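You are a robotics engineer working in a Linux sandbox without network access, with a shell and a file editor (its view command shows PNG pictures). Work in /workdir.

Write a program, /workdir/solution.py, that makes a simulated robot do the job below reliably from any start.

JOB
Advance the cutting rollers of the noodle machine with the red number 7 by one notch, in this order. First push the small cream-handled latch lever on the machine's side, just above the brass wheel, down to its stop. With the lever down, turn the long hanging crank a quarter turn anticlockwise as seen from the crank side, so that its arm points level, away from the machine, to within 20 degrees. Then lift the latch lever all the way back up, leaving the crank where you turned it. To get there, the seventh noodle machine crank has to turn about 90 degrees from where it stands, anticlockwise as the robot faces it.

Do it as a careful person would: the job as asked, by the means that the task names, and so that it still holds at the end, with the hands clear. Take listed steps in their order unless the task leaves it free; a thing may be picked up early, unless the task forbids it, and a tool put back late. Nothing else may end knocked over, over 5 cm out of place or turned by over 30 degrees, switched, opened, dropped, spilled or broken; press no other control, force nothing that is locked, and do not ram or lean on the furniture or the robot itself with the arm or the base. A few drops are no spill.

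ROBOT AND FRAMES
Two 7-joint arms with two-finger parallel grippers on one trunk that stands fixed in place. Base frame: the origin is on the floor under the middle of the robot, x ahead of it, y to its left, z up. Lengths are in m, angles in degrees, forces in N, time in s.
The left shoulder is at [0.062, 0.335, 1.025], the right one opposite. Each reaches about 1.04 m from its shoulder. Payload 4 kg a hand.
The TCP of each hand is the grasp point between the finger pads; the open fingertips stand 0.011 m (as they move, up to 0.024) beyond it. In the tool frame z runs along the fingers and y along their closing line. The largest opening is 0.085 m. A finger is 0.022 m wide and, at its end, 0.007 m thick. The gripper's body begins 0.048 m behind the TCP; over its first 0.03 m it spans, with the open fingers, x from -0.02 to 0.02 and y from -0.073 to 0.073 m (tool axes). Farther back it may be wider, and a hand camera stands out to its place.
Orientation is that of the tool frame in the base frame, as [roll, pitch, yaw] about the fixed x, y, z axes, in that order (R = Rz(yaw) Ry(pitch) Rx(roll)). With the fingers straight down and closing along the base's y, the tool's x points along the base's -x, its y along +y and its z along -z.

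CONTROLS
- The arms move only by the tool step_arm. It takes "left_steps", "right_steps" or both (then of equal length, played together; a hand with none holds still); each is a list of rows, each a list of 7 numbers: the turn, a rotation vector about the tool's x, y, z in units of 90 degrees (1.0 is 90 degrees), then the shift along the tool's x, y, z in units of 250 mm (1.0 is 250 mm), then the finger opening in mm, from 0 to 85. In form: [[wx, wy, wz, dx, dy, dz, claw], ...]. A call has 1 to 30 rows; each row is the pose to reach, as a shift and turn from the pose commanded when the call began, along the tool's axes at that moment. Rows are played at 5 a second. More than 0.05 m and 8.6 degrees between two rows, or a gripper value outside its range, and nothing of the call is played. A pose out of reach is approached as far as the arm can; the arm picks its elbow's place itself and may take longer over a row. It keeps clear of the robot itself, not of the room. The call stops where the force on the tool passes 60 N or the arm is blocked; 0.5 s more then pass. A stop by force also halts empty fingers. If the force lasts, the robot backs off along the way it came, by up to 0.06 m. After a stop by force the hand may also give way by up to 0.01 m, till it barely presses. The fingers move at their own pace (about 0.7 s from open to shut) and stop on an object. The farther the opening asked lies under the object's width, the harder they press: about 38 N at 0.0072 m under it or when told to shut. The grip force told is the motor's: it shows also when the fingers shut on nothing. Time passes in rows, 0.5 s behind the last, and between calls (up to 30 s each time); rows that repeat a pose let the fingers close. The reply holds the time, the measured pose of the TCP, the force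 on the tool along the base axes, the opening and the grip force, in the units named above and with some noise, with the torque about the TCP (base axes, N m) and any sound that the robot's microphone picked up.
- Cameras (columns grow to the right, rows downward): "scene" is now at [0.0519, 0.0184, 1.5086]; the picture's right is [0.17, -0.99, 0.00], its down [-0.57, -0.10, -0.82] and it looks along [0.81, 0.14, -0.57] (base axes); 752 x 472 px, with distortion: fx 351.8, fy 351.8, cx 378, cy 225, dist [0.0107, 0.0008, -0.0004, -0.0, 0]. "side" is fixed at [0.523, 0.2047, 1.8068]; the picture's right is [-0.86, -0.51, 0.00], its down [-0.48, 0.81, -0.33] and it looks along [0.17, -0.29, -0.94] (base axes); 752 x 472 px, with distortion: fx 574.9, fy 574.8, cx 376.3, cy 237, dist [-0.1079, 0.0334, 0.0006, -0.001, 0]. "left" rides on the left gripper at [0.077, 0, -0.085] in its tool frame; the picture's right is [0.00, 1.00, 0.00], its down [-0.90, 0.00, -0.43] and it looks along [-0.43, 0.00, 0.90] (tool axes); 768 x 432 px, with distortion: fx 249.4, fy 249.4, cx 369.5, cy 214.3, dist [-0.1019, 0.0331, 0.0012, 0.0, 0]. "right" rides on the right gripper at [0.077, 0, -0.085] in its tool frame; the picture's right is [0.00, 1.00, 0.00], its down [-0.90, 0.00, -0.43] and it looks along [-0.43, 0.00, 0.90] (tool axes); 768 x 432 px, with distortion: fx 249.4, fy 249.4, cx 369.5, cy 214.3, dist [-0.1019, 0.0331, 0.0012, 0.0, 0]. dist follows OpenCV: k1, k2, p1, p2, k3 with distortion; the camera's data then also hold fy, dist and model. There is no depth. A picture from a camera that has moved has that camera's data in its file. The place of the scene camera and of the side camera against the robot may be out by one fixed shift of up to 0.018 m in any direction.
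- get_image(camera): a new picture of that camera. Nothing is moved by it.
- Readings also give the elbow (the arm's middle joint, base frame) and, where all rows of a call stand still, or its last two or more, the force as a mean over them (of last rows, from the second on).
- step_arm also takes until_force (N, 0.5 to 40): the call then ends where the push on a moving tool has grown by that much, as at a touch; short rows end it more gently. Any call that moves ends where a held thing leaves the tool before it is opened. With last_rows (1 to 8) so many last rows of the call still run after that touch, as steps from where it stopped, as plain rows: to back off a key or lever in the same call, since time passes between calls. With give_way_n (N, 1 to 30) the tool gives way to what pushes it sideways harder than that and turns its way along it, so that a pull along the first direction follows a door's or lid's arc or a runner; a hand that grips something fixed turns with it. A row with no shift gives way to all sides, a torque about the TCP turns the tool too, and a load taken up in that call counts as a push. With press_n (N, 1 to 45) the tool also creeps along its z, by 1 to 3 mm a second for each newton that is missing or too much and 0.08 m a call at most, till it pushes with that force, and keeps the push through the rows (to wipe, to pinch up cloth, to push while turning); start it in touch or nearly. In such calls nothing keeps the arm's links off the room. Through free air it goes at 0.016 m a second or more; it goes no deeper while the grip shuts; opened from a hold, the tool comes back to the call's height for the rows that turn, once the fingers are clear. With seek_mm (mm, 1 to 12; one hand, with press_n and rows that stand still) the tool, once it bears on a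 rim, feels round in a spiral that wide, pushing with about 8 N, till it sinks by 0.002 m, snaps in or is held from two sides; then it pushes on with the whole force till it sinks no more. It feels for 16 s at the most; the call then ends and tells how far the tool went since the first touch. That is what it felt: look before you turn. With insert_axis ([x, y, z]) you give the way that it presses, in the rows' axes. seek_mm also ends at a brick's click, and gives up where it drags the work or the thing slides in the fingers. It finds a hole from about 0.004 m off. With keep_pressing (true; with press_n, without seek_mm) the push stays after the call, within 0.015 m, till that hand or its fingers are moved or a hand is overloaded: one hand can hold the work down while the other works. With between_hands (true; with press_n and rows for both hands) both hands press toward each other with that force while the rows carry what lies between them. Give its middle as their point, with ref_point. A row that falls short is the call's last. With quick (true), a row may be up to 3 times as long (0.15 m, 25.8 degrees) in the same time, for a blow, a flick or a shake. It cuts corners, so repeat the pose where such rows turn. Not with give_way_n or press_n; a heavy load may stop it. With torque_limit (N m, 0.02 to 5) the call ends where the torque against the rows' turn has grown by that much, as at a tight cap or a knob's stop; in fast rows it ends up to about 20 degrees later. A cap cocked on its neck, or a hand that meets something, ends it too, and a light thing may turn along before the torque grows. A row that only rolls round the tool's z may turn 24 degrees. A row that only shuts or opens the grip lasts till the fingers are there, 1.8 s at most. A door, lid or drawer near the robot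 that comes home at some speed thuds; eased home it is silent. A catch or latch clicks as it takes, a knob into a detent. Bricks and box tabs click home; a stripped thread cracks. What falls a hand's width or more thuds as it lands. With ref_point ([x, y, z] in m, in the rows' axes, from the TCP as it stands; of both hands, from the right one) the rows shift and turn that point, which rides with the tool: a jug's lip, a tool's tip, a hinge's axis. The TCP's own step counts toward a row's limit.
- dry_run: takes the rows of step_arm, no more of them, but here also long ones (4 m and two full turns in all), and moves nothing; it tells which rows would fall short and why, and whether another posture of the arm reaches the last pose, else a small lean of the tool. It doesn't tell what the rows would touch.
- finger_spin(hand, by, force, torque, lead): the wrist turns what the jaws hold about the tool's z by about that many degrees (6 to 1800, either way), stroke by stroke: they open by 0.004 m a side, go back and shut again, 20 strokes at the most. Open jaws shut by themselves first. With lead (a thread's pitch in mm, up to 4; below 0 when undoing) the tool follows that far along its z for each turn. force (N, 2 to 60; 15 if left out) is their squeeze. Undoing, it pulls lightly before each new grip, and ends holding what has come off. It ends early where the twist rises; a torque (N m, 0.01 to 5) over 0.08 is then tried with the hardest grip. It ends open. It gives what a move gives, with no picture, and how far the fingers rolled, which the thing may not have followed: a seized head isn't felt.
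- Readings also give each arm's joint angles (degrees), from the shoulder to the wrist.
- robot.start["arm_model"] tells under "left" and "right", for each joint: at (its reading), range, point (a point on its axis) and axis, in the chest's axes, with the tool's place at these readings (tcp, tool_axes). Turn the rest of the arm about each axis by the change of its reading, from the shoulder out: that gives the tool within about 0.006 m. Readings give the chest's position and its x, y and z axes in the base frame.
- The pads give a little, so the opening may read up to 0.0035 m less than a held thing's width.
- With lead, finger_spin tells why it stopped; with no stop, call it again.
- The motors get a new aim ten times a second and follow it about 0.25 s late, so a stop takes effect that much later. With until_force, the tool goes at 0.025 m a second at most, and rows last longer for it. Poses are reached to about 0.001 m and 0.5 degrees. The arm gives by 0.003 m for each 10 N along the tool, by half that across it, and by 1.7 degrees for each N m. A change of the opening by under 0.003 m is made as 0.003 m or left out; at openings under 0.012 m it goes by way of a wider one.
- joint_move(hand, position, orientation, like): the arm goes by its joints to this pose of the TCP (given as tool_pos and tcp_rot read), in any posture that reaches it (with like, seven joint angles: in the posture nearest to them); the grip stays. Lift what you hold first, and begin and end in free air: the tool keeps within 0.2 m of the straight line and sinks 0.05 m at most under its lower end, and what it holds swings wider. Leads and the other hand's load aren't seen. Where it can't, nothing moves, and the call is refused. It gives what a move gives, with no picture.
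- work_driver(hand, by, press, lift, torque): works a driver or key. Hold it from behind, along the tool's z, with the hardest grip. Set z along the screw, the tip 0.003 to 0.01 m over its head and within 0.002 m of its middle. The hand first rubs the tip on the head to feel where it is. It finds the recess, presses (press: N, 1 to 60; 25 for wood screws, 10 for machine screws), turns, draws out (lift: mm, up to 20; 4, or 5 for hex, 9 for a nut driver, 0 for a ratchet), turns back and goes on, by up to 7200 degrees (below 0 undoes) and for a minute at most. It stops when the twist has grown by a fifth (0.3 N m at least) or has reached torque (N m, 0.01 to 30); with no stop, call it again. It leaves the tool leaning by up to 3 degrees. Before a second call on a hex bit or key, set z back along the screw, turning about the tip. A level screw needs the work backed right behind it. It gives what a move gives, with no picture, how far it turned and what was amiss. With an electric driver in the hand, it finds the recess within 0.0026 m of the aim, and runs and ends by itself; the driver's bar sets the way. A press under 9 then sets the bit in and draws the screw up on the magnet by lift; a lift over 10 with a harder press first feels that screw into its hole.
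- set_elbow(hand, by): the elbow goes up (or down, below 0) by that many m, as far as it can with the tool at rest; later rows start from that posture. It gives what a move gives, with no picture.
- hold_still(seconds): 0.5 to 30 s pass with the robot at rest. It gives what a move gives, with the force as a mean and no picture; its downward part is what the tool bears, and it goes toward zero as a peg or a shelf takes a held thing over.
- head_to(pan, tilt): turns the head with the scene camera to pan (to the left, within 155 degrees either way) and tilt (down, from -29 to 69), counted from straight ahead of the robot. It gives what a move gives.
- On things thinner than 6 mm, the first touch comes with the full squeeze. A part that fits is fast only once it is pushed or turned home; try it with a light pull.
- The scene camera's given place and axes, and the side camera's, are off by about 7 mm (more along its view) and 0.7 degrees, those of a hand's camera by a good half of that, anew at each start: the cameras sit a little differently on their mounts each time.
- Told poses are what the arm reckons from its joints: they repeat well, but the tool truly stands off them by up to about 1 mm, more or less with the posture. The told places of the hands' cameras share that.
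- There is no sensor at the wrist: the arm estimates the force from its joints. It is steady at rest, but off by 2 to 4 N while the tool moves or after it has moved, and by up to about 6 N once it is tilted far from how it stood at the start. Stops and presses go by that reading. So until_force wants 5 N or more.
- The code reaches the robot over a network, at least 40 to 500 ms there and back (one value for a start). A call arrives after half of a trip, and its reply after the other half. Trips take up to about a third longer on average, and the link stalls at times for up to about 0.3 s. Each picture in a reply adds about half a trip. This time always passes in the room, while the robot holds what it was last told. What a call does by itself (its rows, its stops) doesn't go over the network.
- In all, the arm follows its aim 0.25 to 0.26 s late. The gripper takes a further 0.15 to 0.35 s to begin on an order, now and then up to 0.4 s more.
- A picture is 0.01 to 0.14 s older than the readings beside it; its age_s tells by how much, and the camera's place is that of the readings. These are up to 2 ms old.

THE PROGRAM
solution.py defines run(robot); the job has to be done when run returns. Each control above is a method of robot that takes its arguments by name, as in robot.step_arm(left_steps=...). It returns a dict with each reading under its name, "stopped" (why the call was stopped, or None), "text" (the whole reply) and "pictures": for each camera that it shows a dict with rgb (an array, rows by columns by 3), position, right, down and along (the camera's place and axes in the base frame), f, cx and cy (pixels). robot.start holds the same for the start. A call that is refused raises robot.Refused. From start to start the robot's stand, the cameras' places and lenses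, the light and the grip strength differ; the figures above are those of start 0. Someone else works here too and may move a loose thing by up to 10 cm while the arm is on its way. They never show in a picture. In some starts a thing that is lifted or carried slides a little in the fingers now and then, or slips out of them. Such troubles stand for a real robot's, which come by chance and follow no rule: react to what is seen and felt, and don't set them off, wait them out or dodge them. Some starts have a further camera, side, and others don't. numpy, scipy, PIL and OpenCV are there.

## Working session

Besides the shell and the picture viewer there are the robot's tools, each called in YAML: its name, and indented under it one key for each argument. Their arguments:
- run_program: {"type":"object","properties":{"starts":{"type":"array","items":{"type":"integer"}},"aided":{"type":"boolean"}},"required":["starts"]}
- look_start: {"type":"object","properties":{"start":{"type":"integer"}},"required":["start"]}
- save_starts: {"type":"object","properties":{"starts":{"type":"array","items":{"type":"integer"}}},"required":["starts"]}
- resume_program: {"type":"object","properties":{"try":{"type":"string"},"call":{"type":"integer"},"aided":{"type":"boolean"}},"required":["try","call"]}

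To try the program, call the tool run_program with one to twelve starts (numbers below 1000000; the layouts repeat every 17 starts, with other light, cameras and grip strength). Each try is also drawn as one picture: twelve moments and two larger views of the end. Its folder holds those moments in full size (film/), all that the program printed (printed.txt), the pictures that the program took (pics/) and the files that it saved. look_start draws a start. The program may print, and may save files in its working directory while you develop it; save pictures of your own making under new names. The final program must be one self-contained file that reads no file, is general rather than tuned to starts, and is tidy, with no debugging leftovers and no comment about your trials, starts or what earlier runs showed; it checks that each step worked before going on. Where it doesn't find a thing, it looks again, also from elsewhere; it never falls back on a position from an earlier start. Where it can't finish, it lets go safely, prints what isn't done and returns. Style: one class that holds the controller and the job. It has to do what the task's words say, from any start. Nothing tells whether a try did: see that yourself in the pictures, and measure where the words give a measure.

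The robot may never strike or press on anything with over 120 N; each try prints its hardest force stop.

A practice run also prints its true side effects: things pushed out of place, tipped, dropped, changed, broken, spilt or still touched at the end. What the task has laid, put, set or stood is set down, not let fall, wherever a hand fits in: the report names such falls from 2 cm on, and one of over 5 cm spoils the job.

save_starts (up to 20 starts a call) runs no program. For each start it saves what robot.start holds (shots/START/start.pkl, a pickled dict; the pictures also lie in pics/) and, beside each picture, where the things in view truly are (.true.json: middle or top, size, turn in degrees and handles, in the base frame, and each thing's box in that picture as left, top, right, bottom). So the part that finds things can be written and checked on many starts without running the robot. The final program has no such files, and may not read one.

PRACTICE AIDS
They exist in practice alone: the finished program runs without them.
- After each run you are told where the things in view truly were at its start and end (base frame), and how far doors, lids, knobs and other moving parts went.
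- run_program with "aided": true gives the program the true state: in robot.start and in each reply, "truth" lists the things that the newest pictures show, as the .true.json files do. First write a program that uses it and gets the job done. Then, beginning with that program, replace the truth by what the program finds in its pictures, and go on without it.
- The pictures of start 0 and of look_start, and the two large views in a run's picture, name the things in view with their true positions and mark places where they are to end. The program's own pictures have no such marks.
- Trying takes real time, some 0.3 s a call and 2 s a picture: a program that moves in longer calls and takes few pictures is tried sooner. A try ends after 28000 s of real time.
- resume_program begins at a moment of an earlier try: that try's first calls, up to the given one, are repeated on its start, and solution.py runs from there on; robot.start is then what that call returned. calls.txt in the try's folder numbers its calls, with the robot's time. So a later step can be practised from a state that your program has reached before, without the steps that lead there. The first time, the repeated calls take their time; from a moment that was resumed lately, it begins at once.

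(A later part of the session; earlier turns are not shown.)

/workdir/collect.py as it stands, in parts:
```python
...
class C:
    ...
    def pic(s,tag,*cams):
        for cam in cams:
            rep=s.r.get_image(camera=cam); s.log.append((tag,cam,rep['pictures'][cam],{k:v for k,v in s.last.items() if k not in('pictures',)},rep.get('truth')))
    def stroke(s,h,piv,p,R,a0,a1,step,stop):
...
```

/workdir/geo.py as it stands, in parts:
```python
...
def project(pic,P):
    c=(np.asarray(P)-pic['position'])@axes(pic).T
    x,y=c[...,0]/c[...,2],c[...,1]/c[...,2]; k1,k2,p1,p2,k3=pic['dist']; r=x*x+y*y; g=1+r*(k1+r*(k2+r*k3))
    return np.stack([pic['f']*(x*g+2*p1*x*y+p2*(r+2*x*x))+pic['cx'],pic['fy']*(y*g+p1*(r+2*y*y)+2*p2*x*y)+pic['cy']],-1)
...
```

View /workdir/tmp/a.png

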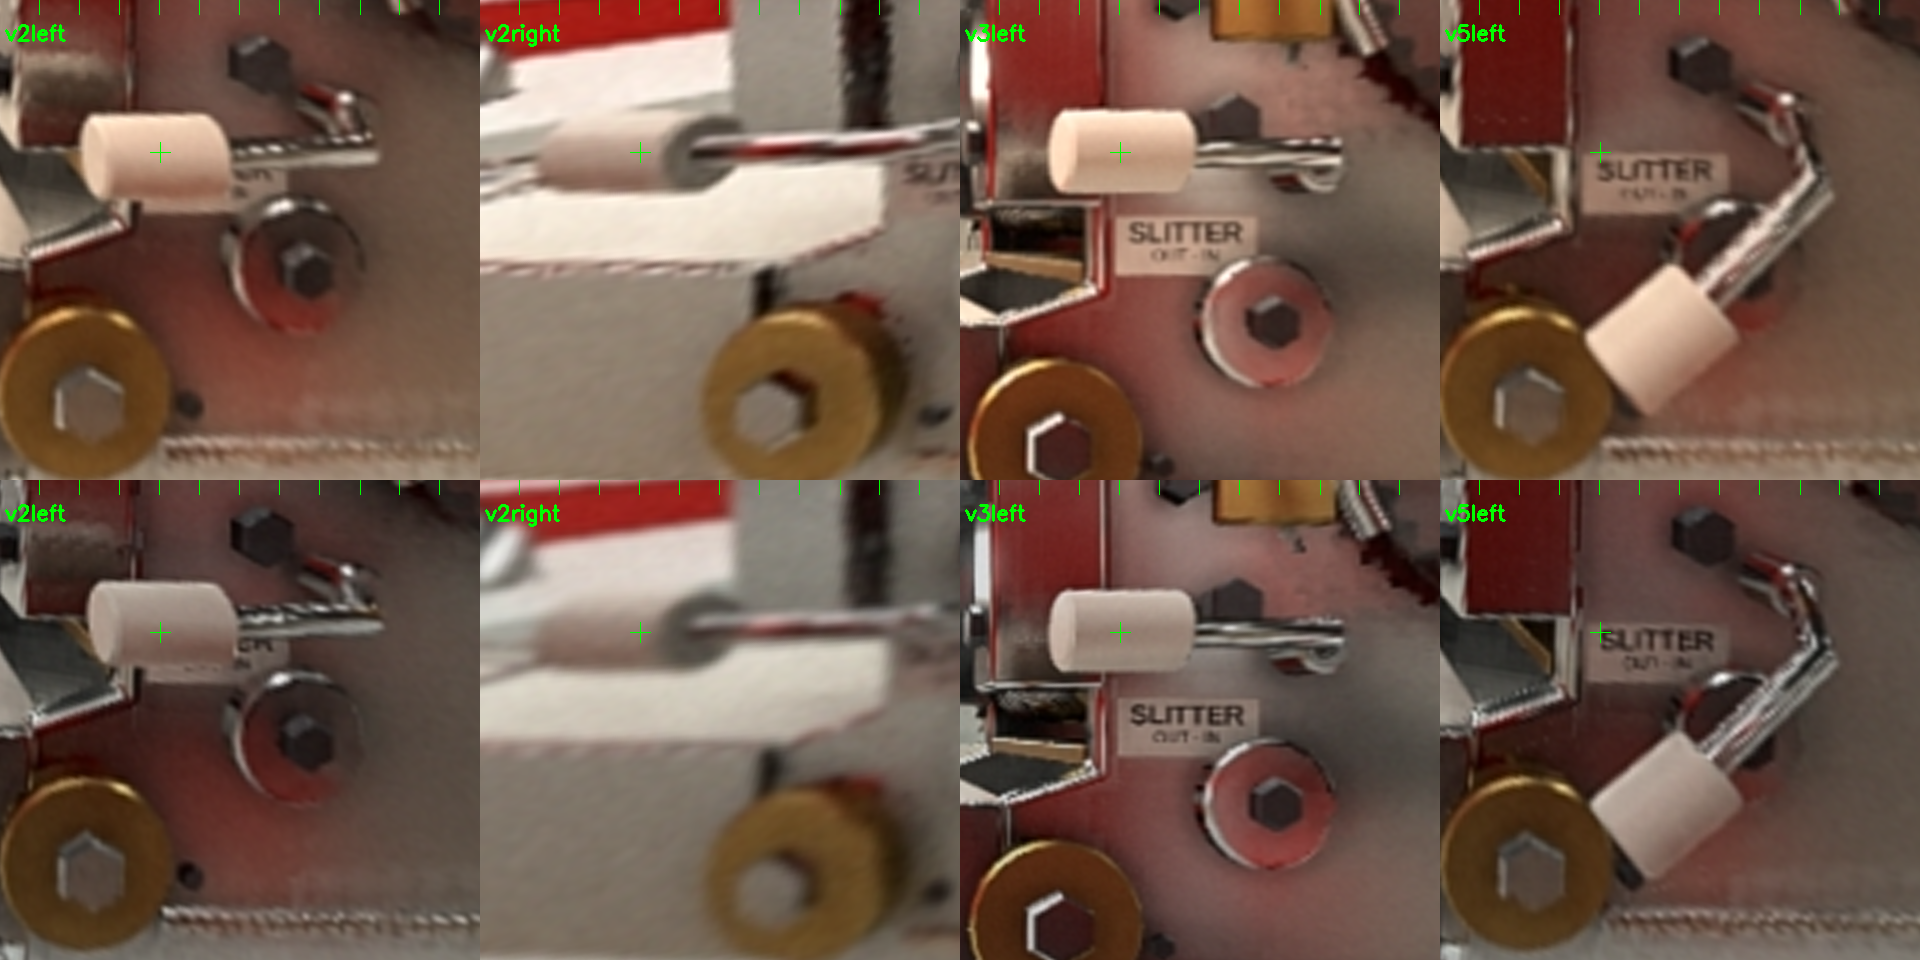

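```bash
cd /workdir; python3 -c "
import pickle
for i in range(17):
    p=pickle.load(open(f'shots/{i}/start.pkl','rb'))['pictures']
    print(i,[(c,v.get('model'),v['f'],v['rgb'].shape[:2]) for c,v in p.items() if c in('scene','left')])
" | sed -n '1,17p' | cut -c1-120 | awk 'NR%3==1'
cat > solution.py <<'E'
"""Advance noodle machine 7 by one notch: latch lever down, crank a quarter turn, lever up.

The machine is found with the head camera and then measured with both hand cameras, whose
mounting errors are estimated along with its pose. The left hand works the lever, the right
hand the crank. Each stroke is followed by feel and checked in a picture afterwards.

Machine frame: origin in the middle of the number plate, x into the machine, y to the left
and z up as seen from the crank side. Lengths are in m and angles in degrees; the angles of
lever and crank count anticlockwise as seen from that side.
"""
from types import SimpleNamespace

import cv2
import numpy as np
from scipy.ndimage import map_coordinates
from scipy.optimize import least_squares
from scipy.spatial.transform import Rotation


def turn(axis, angle):
    return Rotation.from_euler(axis, angle, degrees=True).as_matrix()


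def facing(pitch=0, yaw=0, roll=0):
    """Tool axes; at zero the fingers point along x and the hand camera is on top."""
    level = np.array([[0.0, 0.0, 1.0], [0.0, -1.0, 0.0], [1.0, 0.0, 0.0]])
    return turn("z", yaw) @ turn("y", pitch) @ level @ turn("z", roll)


def rectangle(middle, width, height):
    """Corners of an upright rectangle that faces the crank side."""
    return np.array([[0, y * width, z * height] for y in (-0.5, 0.5) for z in (-0.5, 0.5)]) + middle


def cylinder(one_end, other_end, radius):
    """Points on both rims of a cylinder."""
    across = np.linalg.svd([np.subtract(other_end, one_end)])[2][1:]
    angles = np.linspace(0, 2 * np.pi, 24, endpoint=False)
    rim = radius * np.c_[np.cos(angles), np.sin(angles)] @ across
    return np.vstack([rim + one_end, rim + other_end])


PLATE_SIZE = 0.030

# Fixed parts that give the machine's pose: outline, colour and least contrast.
MARKS = {
    "label": (rectangle([-0.0195, 0.0145, 0.105], 0.070, 0.016), "yellow", 0.20),
    "plate": (rectangle([0.0, 0.0, 0.0], PLATE_SIZE, PLATE_SIZE), "red", 0.15),
    "wheel": (cylinder([-0.016, 0.165, -0.012], [-0.004, 0.165, -0.012], 0.022), "yellow", 0.10),
}

# Tool poses in the machine frame from which the hand cameras see the marks and the controls.
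VIEWS = {
    "left": [([-0.245, 0.240, 0.115], facing(pitch=15, yaw=-10)),
             ([-0.167, 0.210, 0.060], facing(yaw=-25)),
             ([-0.147, 0.150, 0.050], facing(roll=-90))],
    "right": [([-0.245, -0.140, 0.115], facing(pitch=15, yaw=10)),
              ([-0.187, -0.100, 0.060], facing(yaw=20)),
              ([-0.187, -0.120, 0.010], facing(pitch=15))],
}

# The two controls at angle zero: lever up, crank hanging.
LEVER = SimpleNamespace(
    name="latch lever", hand="left", pivot=np.array([0.0, 0.090, 0.072]),
    outline=cylinder([-0.047, 0.145, 0.072], [-0.047, 0.175, 0.072], 0.010),
    colour="pale", least_contrast=0.2, scan=np.arange(-8.0, 48.5, 0.5), views=(2, 1, 0),
    grip_point=np.array([-0.058, 0.161, 0.072]), grip_axes=facing(roll=-90),
    handle_width=0.020, has_stops=True, tolerance=4.0)
CRANK = SimpleNamespace(
    name="crank", hand="right", pivot=np.array([0.0, -0.120, 0.100]),
    outline=cylinder([-0.042, -0.120, 0.035], [-0.042, -0.120, -0.060], 0.008),
    colour="red", least_contrast=0.2, scan=np.arange(-30.0, 130.5, 0.5), views=(0, 1, 2),
    grip_point=np.array([-0.102, -0.120, -0.075]), grip_axes=facing(pitch=15),
    handle_width=0.023, has_stops=False, tolerance=8.0)
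LEVER_UP, LEVER_DOWN, CRANK_LEVEL = 0.0, 40.0, 90.0

HANDS = ("left", "right")
HEAD_DIRECTIONS = ((0, 30), (0, 18), (20, 30), (-20, 30), (0, 45), (45, 30), (-45, 30))
FORWARD_POSTURE = [16, 10, -6, 135, -17, -43, 10]
OPEN_MM, AROUND_MM, GRIP_MM = 85.0, 48.0, 10.0
STAND_OFF = 0.08
STRIDE, NUDGE = 0.014, 0.003
FORCE_LIMIT, LAG_LIMIT = 45.0, 0.028
ATTEMPTS = 3


class NoodleMachineJob:
    def __init__(self, robot):
        self.robot = robot
        self.reading = robot.start
        self.aim = {hand: self.tool_pose(hand) for hand in HANDS}
        self.opening = dict.fromkeys(HANDS, OPEN_MM)
        self.near_machine = set()
        self.machine = None
        self.mount_error = {camera: np.zeros(6) for camera in ("scene", *HANDS)}
        self.pictures = []

    # ---------------------------------------------------------------- the job

    def run(self):
        steps = [("find machine 7", self.locate),
                 ("push the latch lever down", lambda: self.operate(LEVER, LEVER_DOWN)),
                 ("turn the crank level", lambda: self.operate(CRANK, CRANK_LEVEL)),
                 ("lift the latch lever", lambda: self.operate(LEVER, LEVER_UP)),
                 ("check the result with the hands clear", self.finish)]
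        for index, (_, step) in enumerate(steps):
            try:
                step()
            except (RuntimeError, self.robot.Refused) as trouble:
                print(f"Stopped: {trouble}")
                print("Not done: " + "; ".join(name for name, _ in steps[index:]))
                self.let_go_safely()
                return
        print("Done: the crank stands level and the latch lever is up again.")

    def locate(self):
        """Find the machine from afar, then measure it and read its number from close by."""
        self.move({"left": ([0.38, 0.29, 1.20], turn("z", 30) @ facing(pitch=90, roll=180)),
                   "right": ([0.38, -0.29, 1.20], turn("z", -30) @ facing(pitch=90, roll=180))})
        self.find_from_afar()
        for hand in HANDS:
            self.swing_forward(hand, self.in_base(*VIEWS[hand][0]))
        for rise in (0.0, 0.025, -0.015):
            for index in range(len(VIEWS["left"])):
                self.move({hand: self.in_base(np.add(VIEWS[hand][index][0], [0, 0, rise]),
                                              VIEWS[hand][index][1]) for hand in HANDS})
                if not self.register([self.look(hand) for hand in HANDS]):
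                    break
            else:
                if max(map(self.likeness_to_seven, self.pictures)) > 0.6:
                    return
        raise RuntimeError("the hand cameras do not confirm machine 7")

    def operate(self, control, goal):
        """Bring a control to the goal angle, and go on only once a picture confirms it."""
        angle = self.inspect(control)
        for _ in range(ATTEMPTS):
            arrived = self.take_hold(control, angle) and self.stroke(control, angle, goal)
            self.let_go(control.hand)
            angle = self.inspect(control)
            print(f"The {control.name} stands at {angle:.1f} degrees (goal {goal:.0f}).")
            if arrived and abs(angle - goal) <= control.tolerance:
                return
            self.register([self.look(hand) for hand in HANDS])
        raise RuntimeError(f"the {control.name} did not get to {goal:.0f} degrees")

    def finish(self):
        for control, goal in ((LEVER, LEVER_UP), (CRANK, CRANK_LEVEL)):
            angle = self.inspect(control)
            if abs(angle - goal) > control.tolerance:
                raise RuntimeError(f"the {control.name} has moved to {angle:.0f} degrees")
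        self.move({hand: self.in_base(*VIEWS[hand][0]) for hand in HANDS})

    # ---------------------------------------------------------------- working a control

    def grip_pose(self, control, angle, lead=0.0, back=0.0):
        """Tool pose on the handle at this angle, shifted along the arc and away from the machine."""
        rotation = turn("x", -angle)
        arm = rotation @ (control.grip_point - control.pivot)
        tangent = np.array([0.0, arm[2], -arm[1]]) / np.hypot(arm[1], arm[2])
        return self.in_base(control.pivot + arm + lead * tangent - [back, 0, 0],
                            rotation @ control.grip_axes)

    def felt_angle(self, control):
        """The control's angle as told by the place of the hand that holds it."""
        place = turn("z", self.machine[3]).T @ (self.tool_pose(control.hand)[0] - self.machine[:3])
        zero, now = (control.grip_point - control.pivot)[1:], (place - control.pivot)[1:]
        return np.degrees(np.arctan2(now[0] * zero[1] - now[1] * zero[0], now @ zero))

    def holds(self, control):
        return abs(self.reading[f"{control.hand}_gripper_width"] - control.handle_width) < 0.005

    def take_hold(self, control, angle):
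        hand = control.hand
        self.opening[hand] = AROUND_MM
        self.move({hand: self.grip_pose(control, angle, back=STAND_OFF)})
        self.near_machine.add(hand)
        if not self.glide({hand: self.grip_pose(control, angle)}, pace=0.005, until_force=15):
            return False
        self.set_fingers(hand, GRIP_MM)
        return self.holds(control)

    def stroke(self, control, start, goal):
        """Carry the handle along its arc to the goal; tell whether it got there.

        The arm is springy, so the aim leads the handle by as much as the handle resists.
        While the handle does not follow, the aim only creeps on. A control with stops is
        pressed on until it follows no more.
        """
        hand, way = control.hand, np.sign(goal - start) or 1.0
        per_degree = way * np.radians(1) * np.hypot(*(control.grip_point - control.pivot)[1:])
        rest_force = np.array(self.reading[f"{hand}_wrist_force"])
        angle, aimed, lead = self.felt_angle(control), start, 0.0
        follows = clicked = arrived = False
        presses = 0
        for _ in range(60):
            lag = lead + (aimed - angle) * per_degree
            left = (goal - angle) * per_degree
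            at_end = left < (0.010 if clicked else 0.003)
            arrived = at_end and (presses >= 2 or not control.has_stops)
            if arrived:
                break
            force = np.linalg.norm(self.reading[f"{hand}_wrist_force"] - rest_force)
            if force > FORCE_LIMIT or lag > LAG_LIMIT:
                self.play({hand: [self.grip_pose(control, angle)] * 2})
                raise RuntimeError(f"the {control.name} resists at {angle:.0f} degrees")
            advance = min(STRIDE, left, LAG_LIMIT + NUDGE - lag) if follows and not at_end else NUDGE
            expected = angle if at_end else angle + advance / per_degree
            next_lead = lag + advance if at_end else lag
            path = [self.grip_pose(control, aimed + (expected - aimed) * part,
                                   way * (lead + (next_lead - lead) * part))
                    for part in (1 / 3, 2 / 3, 1)]
            if not self.play({hand: path}) or not self.holds(control):
                break
            moved = (self.felt_angle(control) - angle) * per_degree
            angle, aimed, lead = self.felt_angle(control), expected, next_lead
            follows = moved > advance / 3
            presses = presses + 1 if at_end and not follows else 0
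            clicked |= control.has_stops and "click" in self.reading["text"]
        self.glide({hand: self.grip_pose(control, self.felt_angle(control))}, pace=0.004)
        return arrived

    def let_go(self, hand):
        """Open the fingers and draw the hand straight away from the machine."""
        self.set_fingers(hand, AROUND_MM)
        position, axes = self.aim[hand]
        self.move({hand: (position - turn("z", self.machine[3]) @ [STAND_OFF, 0, 0], axes)}, 0.015)
        self.near_machine.discard(hand)

    def let_go_safely(self):
        for hand in sorted(self.near_machine):
            try:
                self.let_go(hand)
            except (RuntimeError, self.robot.Refused) as trouble:
                print(f"The {hand} hand is not clear: {trouble}")

    # ---------------------------------------------------------------- moving the arms

    def in_base(self, point, axes):
        yaw = turn("z", self.machine[3])
        return self.machine[:3] + yaw @ point, yaw @ axes

    def tool_pose(self, hand):
        return np.array(self.reading[f"{hand}_tool_pos"]), turn("xyz", self.reading[f"{hand}_tcp_rot"])

    def play(self, paths, **options):
        """Play equally long lists of tool poses; tell whether they ran to their end."""
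        steps = {}
        for hand, path in paths.items():
            origin, frame = self.aim[hand]
            steps[f"{hand}_steps"] = [
                np.r_[Rotation.from_matrix(frame.T @ axes).as_rotvec(degrees=True) / 90,
                      frame.T @ (position - origin) / 0.25, self.opening[hand]].tolist()
                for position, axes in path]
        self.reading = self.robot.step_arm(**steps, **options)
        stopped = self.reading["stopped"]
        for hand, path in paths.items():
            self.aim[hand] = self.tool_pose(hand) if stopped else path[-1]
        return not stopped

    def glide(self, targets, pace=0.03, **options):
        """Go straight to the target poses, at most `pace` a row; tell whether nothing stopped it."""
        ways = {}
        for hand, (position, axes) in targets.items():
            origin, frame = self.aim[hand]
            ways[hand] = origin, frame, position - origin, Rotation.from_matrix(frame.T @ axes).as_rotvec()
        rows = 1 + int(max(max(np.linalg.norm(shift) / pace, np.linalg.norm(spin) / np.radians(8))
                           for _, _, shift, spin in ways.values()))
        parts = np.r_[np.arange(1, rows + 1) / rows, 1.0]
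        return all(self.play({hand: [(origin + shift * part,
                                      frame @ Rotation.from_rotvec(spin * part).as_matrix())
                                     for part in parts[first:first + 30]]
                              for hand, (origin, frame, shift, spin) in ways.items()}, **options)
                   for first in range(0, len(parts), 30))

    def move(self, targets, pace=0.03):
        """Go through free air to the target poses and make sure that the hands are there."""
        for allowed in (0.002, 0.002, 0.015):
            self.glide(targets, pace)
            astray = [hand for hand, (position, _) in targets.items()
                      if np.linalg.norm(self.tool_pose(hand)[0] - position) > allowed]
            if not astray:
                return
            if any(np.linalg.norm(self.reading[f"{hand}_wrist_force"]) > 25 for hand in astray):
                break
            self.aim.update({hand: self.tool_pose(hand) for hand in astray})
        raise RuntimeError(f"the {astray[0]} hand does not get to its place")

    def swing_forward(self, hand, pose):
        """Change from the fingers-down posture to one with the fingers pointing ahead."""
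        angles = Rotation.from_matrix(pose[1]).as_euler("xyz", degrees=True)
        self.reading = self.robot.joint_move(hand=hand, position=pose[0].tolist(),
                                             orientation=angles.tolist(), like=FORWARD_POSTURE)
        if self.reading["stopped"]:
            raise RuntimeError(f"the {hand} arm was stopped: {self.reading['stopped']}")
        self.aim[hand] = self.tool_pose(hand)

    def set_fingers(self, hand, opening):
        self.opening[hand] = opening
        self.play({hand: [self.aim[hand]] * 6})

    # ---------------------------------------------------------------- seeing

    def look(self, camera):
        """A new picture, with maps of how red, yellow and pale each pixel is."""
        picture = dict(self.robot.get_image(camera=camera)["pictures"][camera])
        red, green, blue = np.moveaxis(picture["rgb"].astype(float) + 12, -1, 0)
        grey = (red + green + blue) / 3
        picture.update(camera=camera, sightings={},
                       axes=np.array([picture["right"], picture["down"], picture["along"]]),
                       red=(red - np.maximum(green, blue)) / grey / 1.5,
                       yellow=(np.minimum(red, 1.2 * green) - blue) / grey,
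                       pale=np.log(np.minimum(green, blue)))
        return picture

    @staticmethod
    def lens(picture):
        matrix = np.array([[picture["f"], 0, picture["cx"]],
                           [0, picture.get("fy", picture["f"]), picture["cy"]], [0, 0, 1.0]])
        return matrix, np.array(picture.get("dist", np.zeros(5)), float)

    def project(self, picture, points, machine=None, error=None):
        """Pixels and depths of points given in the machine frame."""
        machine = self.machine if machine is None else machine
        error = self.mount_error[picture["camera"]] if error is None else error
        base = np.reshape(points, (-1, 3)) @ turn("z", machine[3]).T + machine[:3]
        seen = ((base - picture["position"]) @ picture["axes"].T - error[:3])
        seen = seen @ Rotation.from_rotvec(error[3:], degrees=True).as_matrix()
        pixels = cv2.projectPoints(seen, np.zeros(3), np.zeros(3), *self.lens(picture))[0]
        return pixels[:, 0], seen[:, 2]

    def contrast(self, picture, outline, colour, shifts=((0.0, 0.0),), machine=None):
        """How much more of a colour lies just inside a part's silhouette than just outside.

        One value for each pixel shift of the silhouette; zero where the part is out of view.
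        """
        pixels, depths = self.project(picture, outline, machine)
        size = picture[colour].shape[::-1]
        if depths.min() < 0.04 or pixels.min() < 0 or (pixels >= size).any():
            return np.zeros(len(shifts))
        corners = cv2.convexHull(pixels.astype(np.float32))[:, 0].astype(float)
        sides = np.roll(corners, -1, axis=0) - corners
        lengths = np.linalg.norm(sides, axis=1)
        stations = (np.arange(64) + 0.5) / 64 * lengths.sum()
        side = np.searchsorted(np.cumsum(lengths), stations)
        along = sides[side] / lengths[side, None]
        rim = corners[side] + along * (stations - (np.cumsum(lengths) - lengths)[side])[:, None]
        band = max(2.0, 0.003 * picture["f"] / depths.mean())
        offsets = band * np.array([-5, -3, -1, 1, 3, 5]) / 6
        probes = rim + offsets[:, None, None] * np.c_[along[:, 1], -along[:, 0]]
        probes = probes + np.reshape(shifts, (-1, 1, 1, 2))
        values = map_coordinates(picture[colour], [probes[..., 1], probes[..., 0]], order=1, mode="nearest")
        return values.mean(axis=2) @ -np.sign(offsets) / 3

    def search(self, picture):
        """The machine pose that best explains a picture, starting from each yellow patch in it."""
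        count, _, stats, middles = cv2.connectedComponentsWithStats(np.uint8(picture["yellow"] > 0.6))
        label = MARKS["label"][0].mean(axis=0)
        best_score, best_pose = 0.0, None
        for patch in range(1, count):
            width, area = stats[patch, [cv2.CC_STAT_WIDTH, cv2.CC_STAT_AREA]]
            depth = picture["f"] * np.ptp(MARKS["label"][0][:, 1]) / width
            if area < 15 or not 0.4 < depth < 1.8:
                continue
            ray = cv2.undistortPoints(middles[patch].reshape(1, 1, 2), *self.lens(picture))[0, 0]
            ray = np.r_[ray, 1.0] @ picture["axes"]
            for yaw in range(-30, 31, 6):
                for factor in np.arange(0.7, 1.4, 0.025):
                    pose = np.r_[picture["position"] + ray * depth * factor - turn("z", yaw) @ label, yaw]
                    score = 1.0
                    for outline, colour, least in MARKS.values():
                        value = self.contrast(picture, outline, colour, machine=pose)[0]
                        score *= value if value > least / 2 else 0.0
                        if not score:
                            break
                    if score > best_score:
                        best_score, best_pose = score, pose
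        return best_pose

    def find_from_afar(self):
        for pan, tilt in HEAD_DIRECTIONS:
            self.reading = self.robot.head_to(pan=pan, tilt=tilt)
            picture = self.look("scene")
            self.pictures, self.mount_error["scene"] = [], np.zeros(6)
            self.machine = self.search(picture)
            if self.machine is not None and self.register([picture]):
                if np.hypot(*self.machine[:2]) < 1.15:
                    return
        raise RuntimeError("no noodle machine is to be seen within reach")

    def sight(self, picture, name, reach):
        """Note the pixel of a mark's middle, if the mark shows within reach of where it is expected."""
        outline, colour, least = MARKS[name]
        pixel, depth = self.project(picture, outline.mean(axis=0))
        span = max(3, int(reach * picture["f"] / max(depth[0], 0.15)))
        shift = np.zeros(2)
        for grid in (np.arange(-span, span + 1), np.linspace(-1, 1, 17)):
            shifts = shift + np.stack(np.meshgrid(grid, grid), axis=-1).reshape(-1, 2)
            values = self.contrast(picture, outline, colour, shifts)
            shift = shifts[values.argmax()]
        picture["sightings"].pop(name, None)
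        if values.max() > least:
            picture["sightings"][name] = pixel[0] + shift

    def adjust(self):
        """Fit the machine's pose and the cameras' mounting errors to all sightings."""
        cameras = list(self.mount_error)
        hand_spread = [0.003, 0.003, 0.005, 0.35, 0.35, 0.35]
        spread = np.r_[0.1, 0.1, 0.1, 10.0, 0.012, 0.012, 0.014, 0.7, 0.7, 0.7, hand_spread, hand_spread]
        expected = np.r_[self.machine, np.zeros(18)]
        usable = [picture for picture in self.pictures if picture["sightings"]]

        def misses(picture, values):
            points = [MARKS[name][0].mean(axis=0) for name in picture["sightings"]]
            error = values[4:].reshape(-1, 6)[cameras.index(picture["camera"])]
            return self.project(picture, points, values[:4], error)[0] - list(picture["sightings"].values())

        def residuals(values):
            pixels = np.concatenate([np.zeros(0), *(misses(picture, values).ravel() for picture in usable)])
            softened = pixels / 0.4 / (1 + pixels ** 2) ** 0.25
            return np.r_[softened, (values - expected) / spread]

        values = least_squares(residuals, np.concatenate([self.machine, *self.mount_error.values()]),
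                               x_scale=spread).x
        self.machine = values[:4]
        self.mount_error = dict(zip(cameras, values[4:].reshape(-1, 6)))
        for picture in usable:
            picture["agreeing"] = np.sum(np.linalg.norm(misses(picture, values), axis=1) < 3)

    def register(self, pictures):
        """Refine the machine's pose with new pictures; tell whether they show the marks as they should."""
        self.pictures += pictures
        for group, names, reach in ((pictures, ["label"], 0.06), (pictures, MARKS, 0.02),
                                    (self.pictures, MARKS, 0.006)):
            for picture in group:
                picture["agreeing"] = 0
                for name in names:
                    self.sight(picture, name, reach)
            self.adjust()
        agreeing = [picture["agreeing"] for picture in pictures]
        return max(agreeing) == len(MARKS) and min(agreeing) >= len(MARKS) - 1

    def likeness_to_seven(self, picture):
        """Correlation of the white figure on the number plate with a drawn 7."""
        if "plate" not in picture["sightings"]:
            return 0.0
        across = np.linspace(0.42, -0.42, 32) * PLATE_SIZE
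        y, z = np.meshgrid(across, across)
        pixels = self.project(picture, np.stack([0 * y, y, z], axis=-1))[0]
        pixels += picture["sightings"]["plate"] - pixels.mean(axis=0)
        figure = map_coordinates(picture["rgb"][..., 1].astype(float), pixels.T[::-1], order=1)
        seven = cv2.polylines(np.zeros((32, 32)), [np.array([[9, 6], [23, 6], [14, 26]])], False, 1.0, 4)
        return np.corrcoef(figure, cv2.GaussianBlur(seven, (0, 0), 1.5).ravel())[0, 1]

    def seen_angle(self, control, picture):
        """The angle at which a control's outline stands out best in a picture, or None."""
        values = [self.contrast(picture, (control.outline - control.pivot) @ turn("x", -angle).T
                                + control.pivot, control.colour)[0] for angle in control.scan]
        return control.scan[np.argmax(values)] if max(values) > control.least_contrast else None

    def inspect(self, control):
        """Measure a control's angle with the camera of its hand, from one view after another."""
        hand = control.hand
        self.opening[hand] = OPEN_MM
        for index in control.views:
            self.move({hand: self.in_base(*VIEWS[hand][index])})
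            angle = self.seen_angle(control, self.look(hand))
            if angle is not None:
                return angle
        raise RuntimeError(f"the {control.name} is not to be seen")


def run(robot):
    NoodleMachineJob(robot).run()
E
cat > off.py <<'E'
import numpy as np, pickle, glob, importlib, time, cv2
import solution as S
from scipy.optimize import least_squares
np.set_printoptions(precision=2,suppress=True,linewidth=200)
class Fake:
    start=pickle.load(open('shots/0/start.pkl','rb'))
    def get_image(s,camera): return {'pictures':{camera:s.pic}}
def job(): return S.NoodleMachineJob(Fake())
def look(j,cam,pic): j.robot.pic=pic; return j.look(cam)
def load(pat='runs/004_start*'): return {d:pickle.load(open(d+'/log.pkl','rb')) for d in sorted(glob.glob(pat))}
def true(X): return np.array([X+.007,-.05,.99,0])
def err(j,X): return (j.machine-true(X))*[1000,1000,1000,1]
E
cat > t1.py <<'E'
from off import *
for d,(X,log) in load().items():
    j=job(); P={(t,c):look(j,c,p) for t,c,p,*_ in log}
    t0=time.time(); j.machine=j.search(P['v0','scene']); print(d,'search',err(j,X),round(time.time()-t0,1),end=' ')
    print(j.register([P['v0','scene']]),err(j,X))
    for v in('v1','v2','v3'):
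        t0=time.time(); ok=j.register([P[v,'left'],P[v,'right']]); print('   ',v,ok,err(j,X),round(time.time()-t0,1),[[round(j.contrast(P[v,h],o,c)[0],2) for o,c,_ in S.MARKS.values()] for h in S.HANDS].__repr__().replace('np.float64',''))
    print('    seven',np.array([j.likeness_to_seven(p) for p in j.pictures]))
    print('    lever',[(k[0],float(j.seen_angle(S.LEVER,P[k]) or 0)) for k in P if k[1]=='left'])
    print('    crank',[(k[0]+k[1][0],None if (a:=j.seen_angle(S.CRANK,P[k])) is None else float(a)) for k in P if k[1]!='left'])
E
python3 t1.py
```

```text
0 [('scene', 'radial', 351.8, (472, 752)), ('left', 'radial', 249.4, (432, 768))]
3 [('scene', 'radial', 313.9, (472, 752)), ('left', 'radial', 249.4, (432, 768))]
6 [('scene', 'radial', 303.9, (472, 752)), ('left', 'radial', 249.4, (432, 768))]
9 [('scene', 'radial', 369.8, (472, 752)), ('left', 'radial', 249.4, (432, 768))]
12 [('scene', 'radial', 373.3, (472, 752)), ('left', 'radial', 249.4, (432, 768))]
15 [('scene', 'radial', 343.0, (472, 752)), ('left', 'radial', 249.4, (432, 768))]
runs/004_start1 search [ 1.46 -6.33 -7.02  0.  ] 0.3 True [ 0.75 -2.29 -8.56 -0.35]
    v1 True [-1.73  3.71 -0.75 -1.24] 0.6 [[(0.39), (0.41), (0.17)], [(0.44), (0.45), (0.16)]]
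    v2 True [-0.85  3.08 -1.35 -1.37] 0.8 [[(0.42), (0.41), (0.16)], [(0.52), (0.52), (0.14)]]
    v3 True [-0.54  1.61 -1.05 -1.5 ] 1.6 [[(0.37), (0.32), (0.14)], [(0.55), (0.62), (0.15)]]
    seven [0.6  0.74 0.72 0.73 0.66 0.62 0.61]
    lever [('v1', 1.5), ('v2', 1.0), ('v3', -1.0), ('v4', 29.5), ('v5', 42.0), ('v6', -1.0), ('v7', 1.0)]
    crank [('v0s', -0.5), ('v1r', None), ('v2r', 1.0), ('v3r', 1.0), ('v4s', -0.5), ('v5r', None), ('v5s', 96.5), ('v7r', 93.0), ('v7s', 96.0)]
runs/004_start2 search [ 8.5  22.83 -3.2   0.  ] 0.3 True [19.95 28.92  0.95  0.29]
    v1 True [ 3.82  2.86 -3.5  -1.03] 0.5 [[(0.38), (0.41), (0.14)], [(0.45), (0.46), (0.17)]]
    v2 True [ 1.7   3.09 -3.52 -1.14] 0.7 [[(0.42), (0.45), (0.15)], [(0.52), (0.55), (0.15)]]
    v3 True [ 1.51  2.07 -1.92 -1.33] 1.3 [[(0.37), (0.29), (0.12)], [(0.63), (0.61), (0.15)]]
    seven [0.73 0.73 0.73 0.72 0.65 0.65 0.63]
    lever [('v1', 2.0), ('v2', 1.5), ('v3', -1.5), ('v4', 40.0), ('v5', 42.0), ('v6', -1.0), ('v7', 2.0)]
    crank [('v0s', -1.0), ('v1r', 1.5), ('v2r', 1.5), ('v3r', 1.0), ('v4s', -1.0), ('v5r', None), ('v5s', 95.5), ('v7r', 93.5), ('v7s', 95.5)]
runs/004_start3 search [-4.26 -2.18 -6.17  0.  ] 0.2 True [-8.88 -2.54  8.17 -0.51]
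    v1 True [ 4.6   2.57 -2.93 -1.62] 0.5 [[(0.43), (0.47), (0.21)], [(0.47), (0.45), (0.2)]]
    v2 True [-2.05  2.62 -1.44 -1.48] 0.6 [[(0.45), (0.48), (0.22)], [(0.6), (0.52), (0.18)]]
    v3 True [-2.35  1.34 -1.55 -1.56] 1.2 [[(0.42), (0.35), (0.15)], [(0.68), (0.6), (0.19)]]
    seven [0.79 0.67 0.68 0.62 0.66 0.61 0.61]
    lever [('v1', 1.5), ('v2', 0.5), ('v3', -1.0), ('v4', 41.0), ('v5', 42.0), ('v6', -1.0), ('v7', 1.5)]
    crank [('v0s', 0.0), ('v1r', 1.5), ('v2r', 1.0), ('v3r', 1.0), ('v4s', 0.0), ('v5r', None), ('v5s', 99.5), ('v7r', 93.5), ('v7s', 99.5)]
runs/004_start4 search [-15.43  23.33  -6.44   0.  ] 0.2 True [ -3.89  26.95 -16.63   0.63]
    v1 True [-1.24 -0.58  2.25 -1.53] 0.5 [[(0.39), (0.46), (0.17)], [(0.42), (0.33), (0.17)]]
    v2 True [ 0.64 -0.8  -0.4  -1.56] 0.7 [[(0.42), (0.47), (0.18)], [(0.48), (0.39), (0.16)]]
    v3 True [-0.01  0.28 -0.38 -1.53] 1.3 [[(0.37), (0.36), (0.14)], [(0.52), (0.52), (0.16)]]
    seven [0.75 0.71 0.73 0.64 0.72 0.62 0.67]
    lever [('v1', 1.0), ('v2', 0.5), ('v3', -1.0), ('v4', 40.5), ('v5', 42.0), ('v6', -1.0), ('v7', 1.5)]
    crank [('v0s', -1.0), ('v1r', None), ('v2r', None), ('v3r', 1.0), ('v4s', -1.0), ('v5r', None), ('v5s', 95.0), ('v7r', 93.0), ('v7s', 94.5)]
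runs/004_start5 search [-20.23  -3.07  -1.96   0.  ] 0.2 True [-19.08  -4.4    7.51   0.13]
    v1 True [-1.29  3.55  1.82 -1.48] 0.6 [[(0.42), (0.42), (0.17)], [(0.48), (0.39), (0.19)]]
    v2 True [-0.96  4.52 -0.36 -1.52] 0.6 [[(0.44), (0.45), (0.17)], [(0.52), (0.45), (0.17)]]
    v3 True [-1.2   2.   -1.05 -1.61] 1.3 [[(0.4), (0.35), (0.15)], [(0.68), (0.56), (0.16)]]
    seven [0.69 0.74 0.75 0.66 0.7  0.62 0.65]
    lever [('v1', 1.0), ('v2', 0.5), ('v3', -1.0), ('v4', 40.5), ('v5', 42.5), ('v6', -1.0), ('v7', 1.0)]
    crank [('v0s', 0.0), ('v1r', None), ('v2r', 1.0), ('v3r', 1.0), ('v4s', 0.0), ('v5r', None), ('v5s', 98.0), ('v7r', 93.0), ('v7s', 97.5)]
runs/004_start6 search [ 5.35 11.68 -1.09  0.  ] 0.3 True [  5.66  13.29 -11.32  -1.59]
    v1 True [ 0.11  3.75  0.39 -1.55] 0.5 [[(0.41), (0.45), (0.16)], [(0.5), (0.49), (0.21)]]
    v2 True [-0.25  4.09 -0.72 -1.51] 0.6 [[(0.42), (0.44), (0.16)], [(0.58), (0.54), (0.18)]]
    v3 True [-0.42  1.96 -1.64 -1.63] 1.4 [[(0.35), (0.4), (0.14)], [(0.7), (0.66), (0.17)]]
    seven [0.65 0.69 0.66 0.67 0.64 0.58 0.64]
    lever [('v1', 1.5), ('v2', 0.5), ('v3', -1.0), ('v4', 41.0), ('v5', 42.5), ('v6', -0.5), ('v7', 1.5)]
    crank [('v0s', 0.0), ('v1r', 2.0), ('v2r', 1.0), ('v3r', 1.0), ('v4s', 0.0), ('v5r', None), ('v5s', 96.0), ('v7r', 93.0), ('v7s', 96.0)]
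```

```bash
cd /workdir; cat > c3.py <<'E'
from off import *
from scipy.optimize import minimize
D=load(); J=[]
for d,(X,log) in D.items():
    j=job(); j.machine=true(X); j.P={(t,c):look(j,c,p) for t,c,p,*_ in log}
    j.pictures=[p for (t,c),p in j.P.items() if c!='scene' and t in('v1','v2','v3','v7') or (t,c)==('v5','left')]
    J.append(j)
mid={n:o.mean(0) for n,(o,_,_) in S.MARKS.items()}
size={'label':[.070,.016],'plate':[.03,.03],'wheel':[.012,.022]}
def shape(n,m,s): return S.cylinder(m-[s[0]/2,0,0],m+[s[0]/2,0,0],s[1]) if n=='wheel' else S.rectangle(m,*s)
names=list(mid)
for it in range(3):
    for n in names: S.MARKS[n]=(shape(n,mid[n],size[n]),*S.MARKS[n][1:])
    for j in J:
        for p in j.pictures:
            for n in names: j.sight(p,n,.015 if it==0 else .005)
    def f(v):
        M=v[:9].reshape(3,3); E=v[9:].reshape(-1,2,6); out=[]
        for k,j in enumerate(J):
            for p in j.pictures:
                if p['sightings']: out.append((j.project(p,[M[names.index(n)] for n in p['sightings']],None,E[k,int(p['camera']=='right')])[0]-list(p['sightings'].values())).ravel()/.3)
        return np.r_[np.concatenate(out),(E/[.0025,.0025,.0045,.3,.3,.3]).ravel()]
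    r=least_squares(f,np.r_[np.concatenate(list(mid.values())),np.concatenate([np.r_[j.mount_error['left'],j.mount_error['right']] for j in J])],x_scale='jac',loss='soft_l1')
    mid=dict(zip(names,r.x[:9].reshape(3,3)))
    for j,e in zip(J,r.x[9:].reshape(-1,2,6)): j.mount_error['left'],j.mount_error['right']=e
    for n in names:
        g=lambda s:-np.mean([j.contrast(p,shape(n,mid[n],s/1000),S.MARKS[n][1])[0] for j in J for p in j.pictures[2:6]])
        o=minimize(g,np.array(size[n])*1000,method='Nelder-Mead',options=dict(xatol=.05,fatol=1e-4)); size[n]=o.x/1000
        print(n,mid[n]*1000,o.x,round(-o.fun,3))
    print('rms',np.sqrt(np.mean((r.fun[:-72]*.3)**2)))
def fit(name,fn,x0,keys,colour):
    g=lambda v:-np.mean([j.contrast(j.P[k],(fn(v/1000)-c.pivot)@S.turn('x',-a).T+c.pivot,colour)[0] for j in J for k,a,c in keys])
    o=minimize(g,x0,method='Nelder-Mead',options=dict(xatol=.05,fatol=1e-4,initial_simplex=np.vstack([x0,x0+2*np.eye(len(x0))]))); print(name,o.x,-o.fun)
fit('lever',lambda v:S.cylinder([v[0],v[1],v[3]],[v[0],v[2],v[3]],v[4]),np.array([-47,145,175,72,10.]),[((t,'left'),a,S.LEVER) for t,a in(('v1',0),('v2',0),('v3',0),('v5',40),('v4',40))],'pale')
fit('crank',lambda v:S.cylinder([v[0],v[1],.02],[v[0],v[1],-.055],v[2]),np.array([-42,-120,8.]),[(k,a,S.CRANK) for k,a in((('v1','left'),0),(('v2','left'),0),(('v2','right'),0),(('v3','right'),0),(('v7','right'),90),(('v7','left'),90))],'red')
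pickle.dump([j.mount_error for j in J],open('mount.pkl','wb'))
print(np.array([np.r_[j.mount_error[h][:3]*1000,j.mount_error[h][3:]] for j in J for h in S.HANDS]))
ims=[]
for j in J[1:3]:
  for k in (('v1','left'),('v3','right'),('v7','right'),('v7','left')):
    p=j.P[k]; Y,Z=np.meshgrid(np.arange(-.07,-.33,-.0006),np.arange(.14,-.11,-.0006))
    uv=j.project(p,np.stack([0*Y-.04,Y,Z],-1))[0].reshape(*Y.shape,2).astype(np.float32)
    ims.append(cv2.remap(p['rgb'],uv[...,0],uv[...,1],cv2.INTER_CUBIC))
cv2.imwrite('tmp/a.png',np.vstack([np.hstack(ims[:4]),np.hstack(ims[4:])])[...,::-1])
E
time python3 c3.py
```

```text
label [-19.81  14.32 104.  ] [68.04 15.4 ] 0.514
plate [-0.04 -0.23 -0.64] [28.59 29.46] 0.546
wheel [ -3.05 166.36 -15.55] [12.53 23.94] 0.19
rms 0.41526274965787857
label [-20.03  14.33 104.66] [67.79 15.31] 0.514
plate [-0.52 -0.16 -0.  ] [28.68 29.41] 0.548
wheel [ -4.93 164.89 -12.55] [ 8.36 25.94] 0.232
rms 0.3119571896008359
label [-18.92  14.03 104.64] [67.98 15.51] 0.515
plate [ 0.55 -0.47 -0.31] [28.7  29.43] 0.548
wheel [ -4.34 165.19 -12.09] [ 7.92 26.17] 0.242
rms 0.277037214879013
lever [-45.84 145.74 175.04  71.94  10.26] 0.6674314174843278
crank [ -27.61 -120.83    6.96] 0.332051774881675
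[[ 2.03 -0.6  -2.25  0.31  0.35 -0.08]
 [ 0.76 -1.19  7.17  0.19  0.06 -0.04]
 [ 1.51 -1.21 -4.15 -0.12 -0.2   0.45]
 [-2.14 -2.32 -4.16 -0.01  0.01  0.21]
 [ 0.24 -0.22 -8.38  0.03  0.16 -0.11]
 [ 0.28  3.48 -2.74  0.04 -0.2   0.14]
 [-0.98 -0.62  1.47 -0.17 -0.5  -0.24]
 [-1.65 -0.55  1.7  -0.6   0.09 -0.37]
 [-1.74  0.44  5.    0.09  0.19 -0.02]
 [ 3.2  -1.31 -2.33 -0.91 -0.14  0.03]
 [-0.64  1.13 -0.1  -0.08 -0.03 -0.22]
 [ 3.95 -1.02 -1.18 -0.49  0.04  0.15]]
real	0m14.387s
user	0m16.918s
sys	0m1.016s
```

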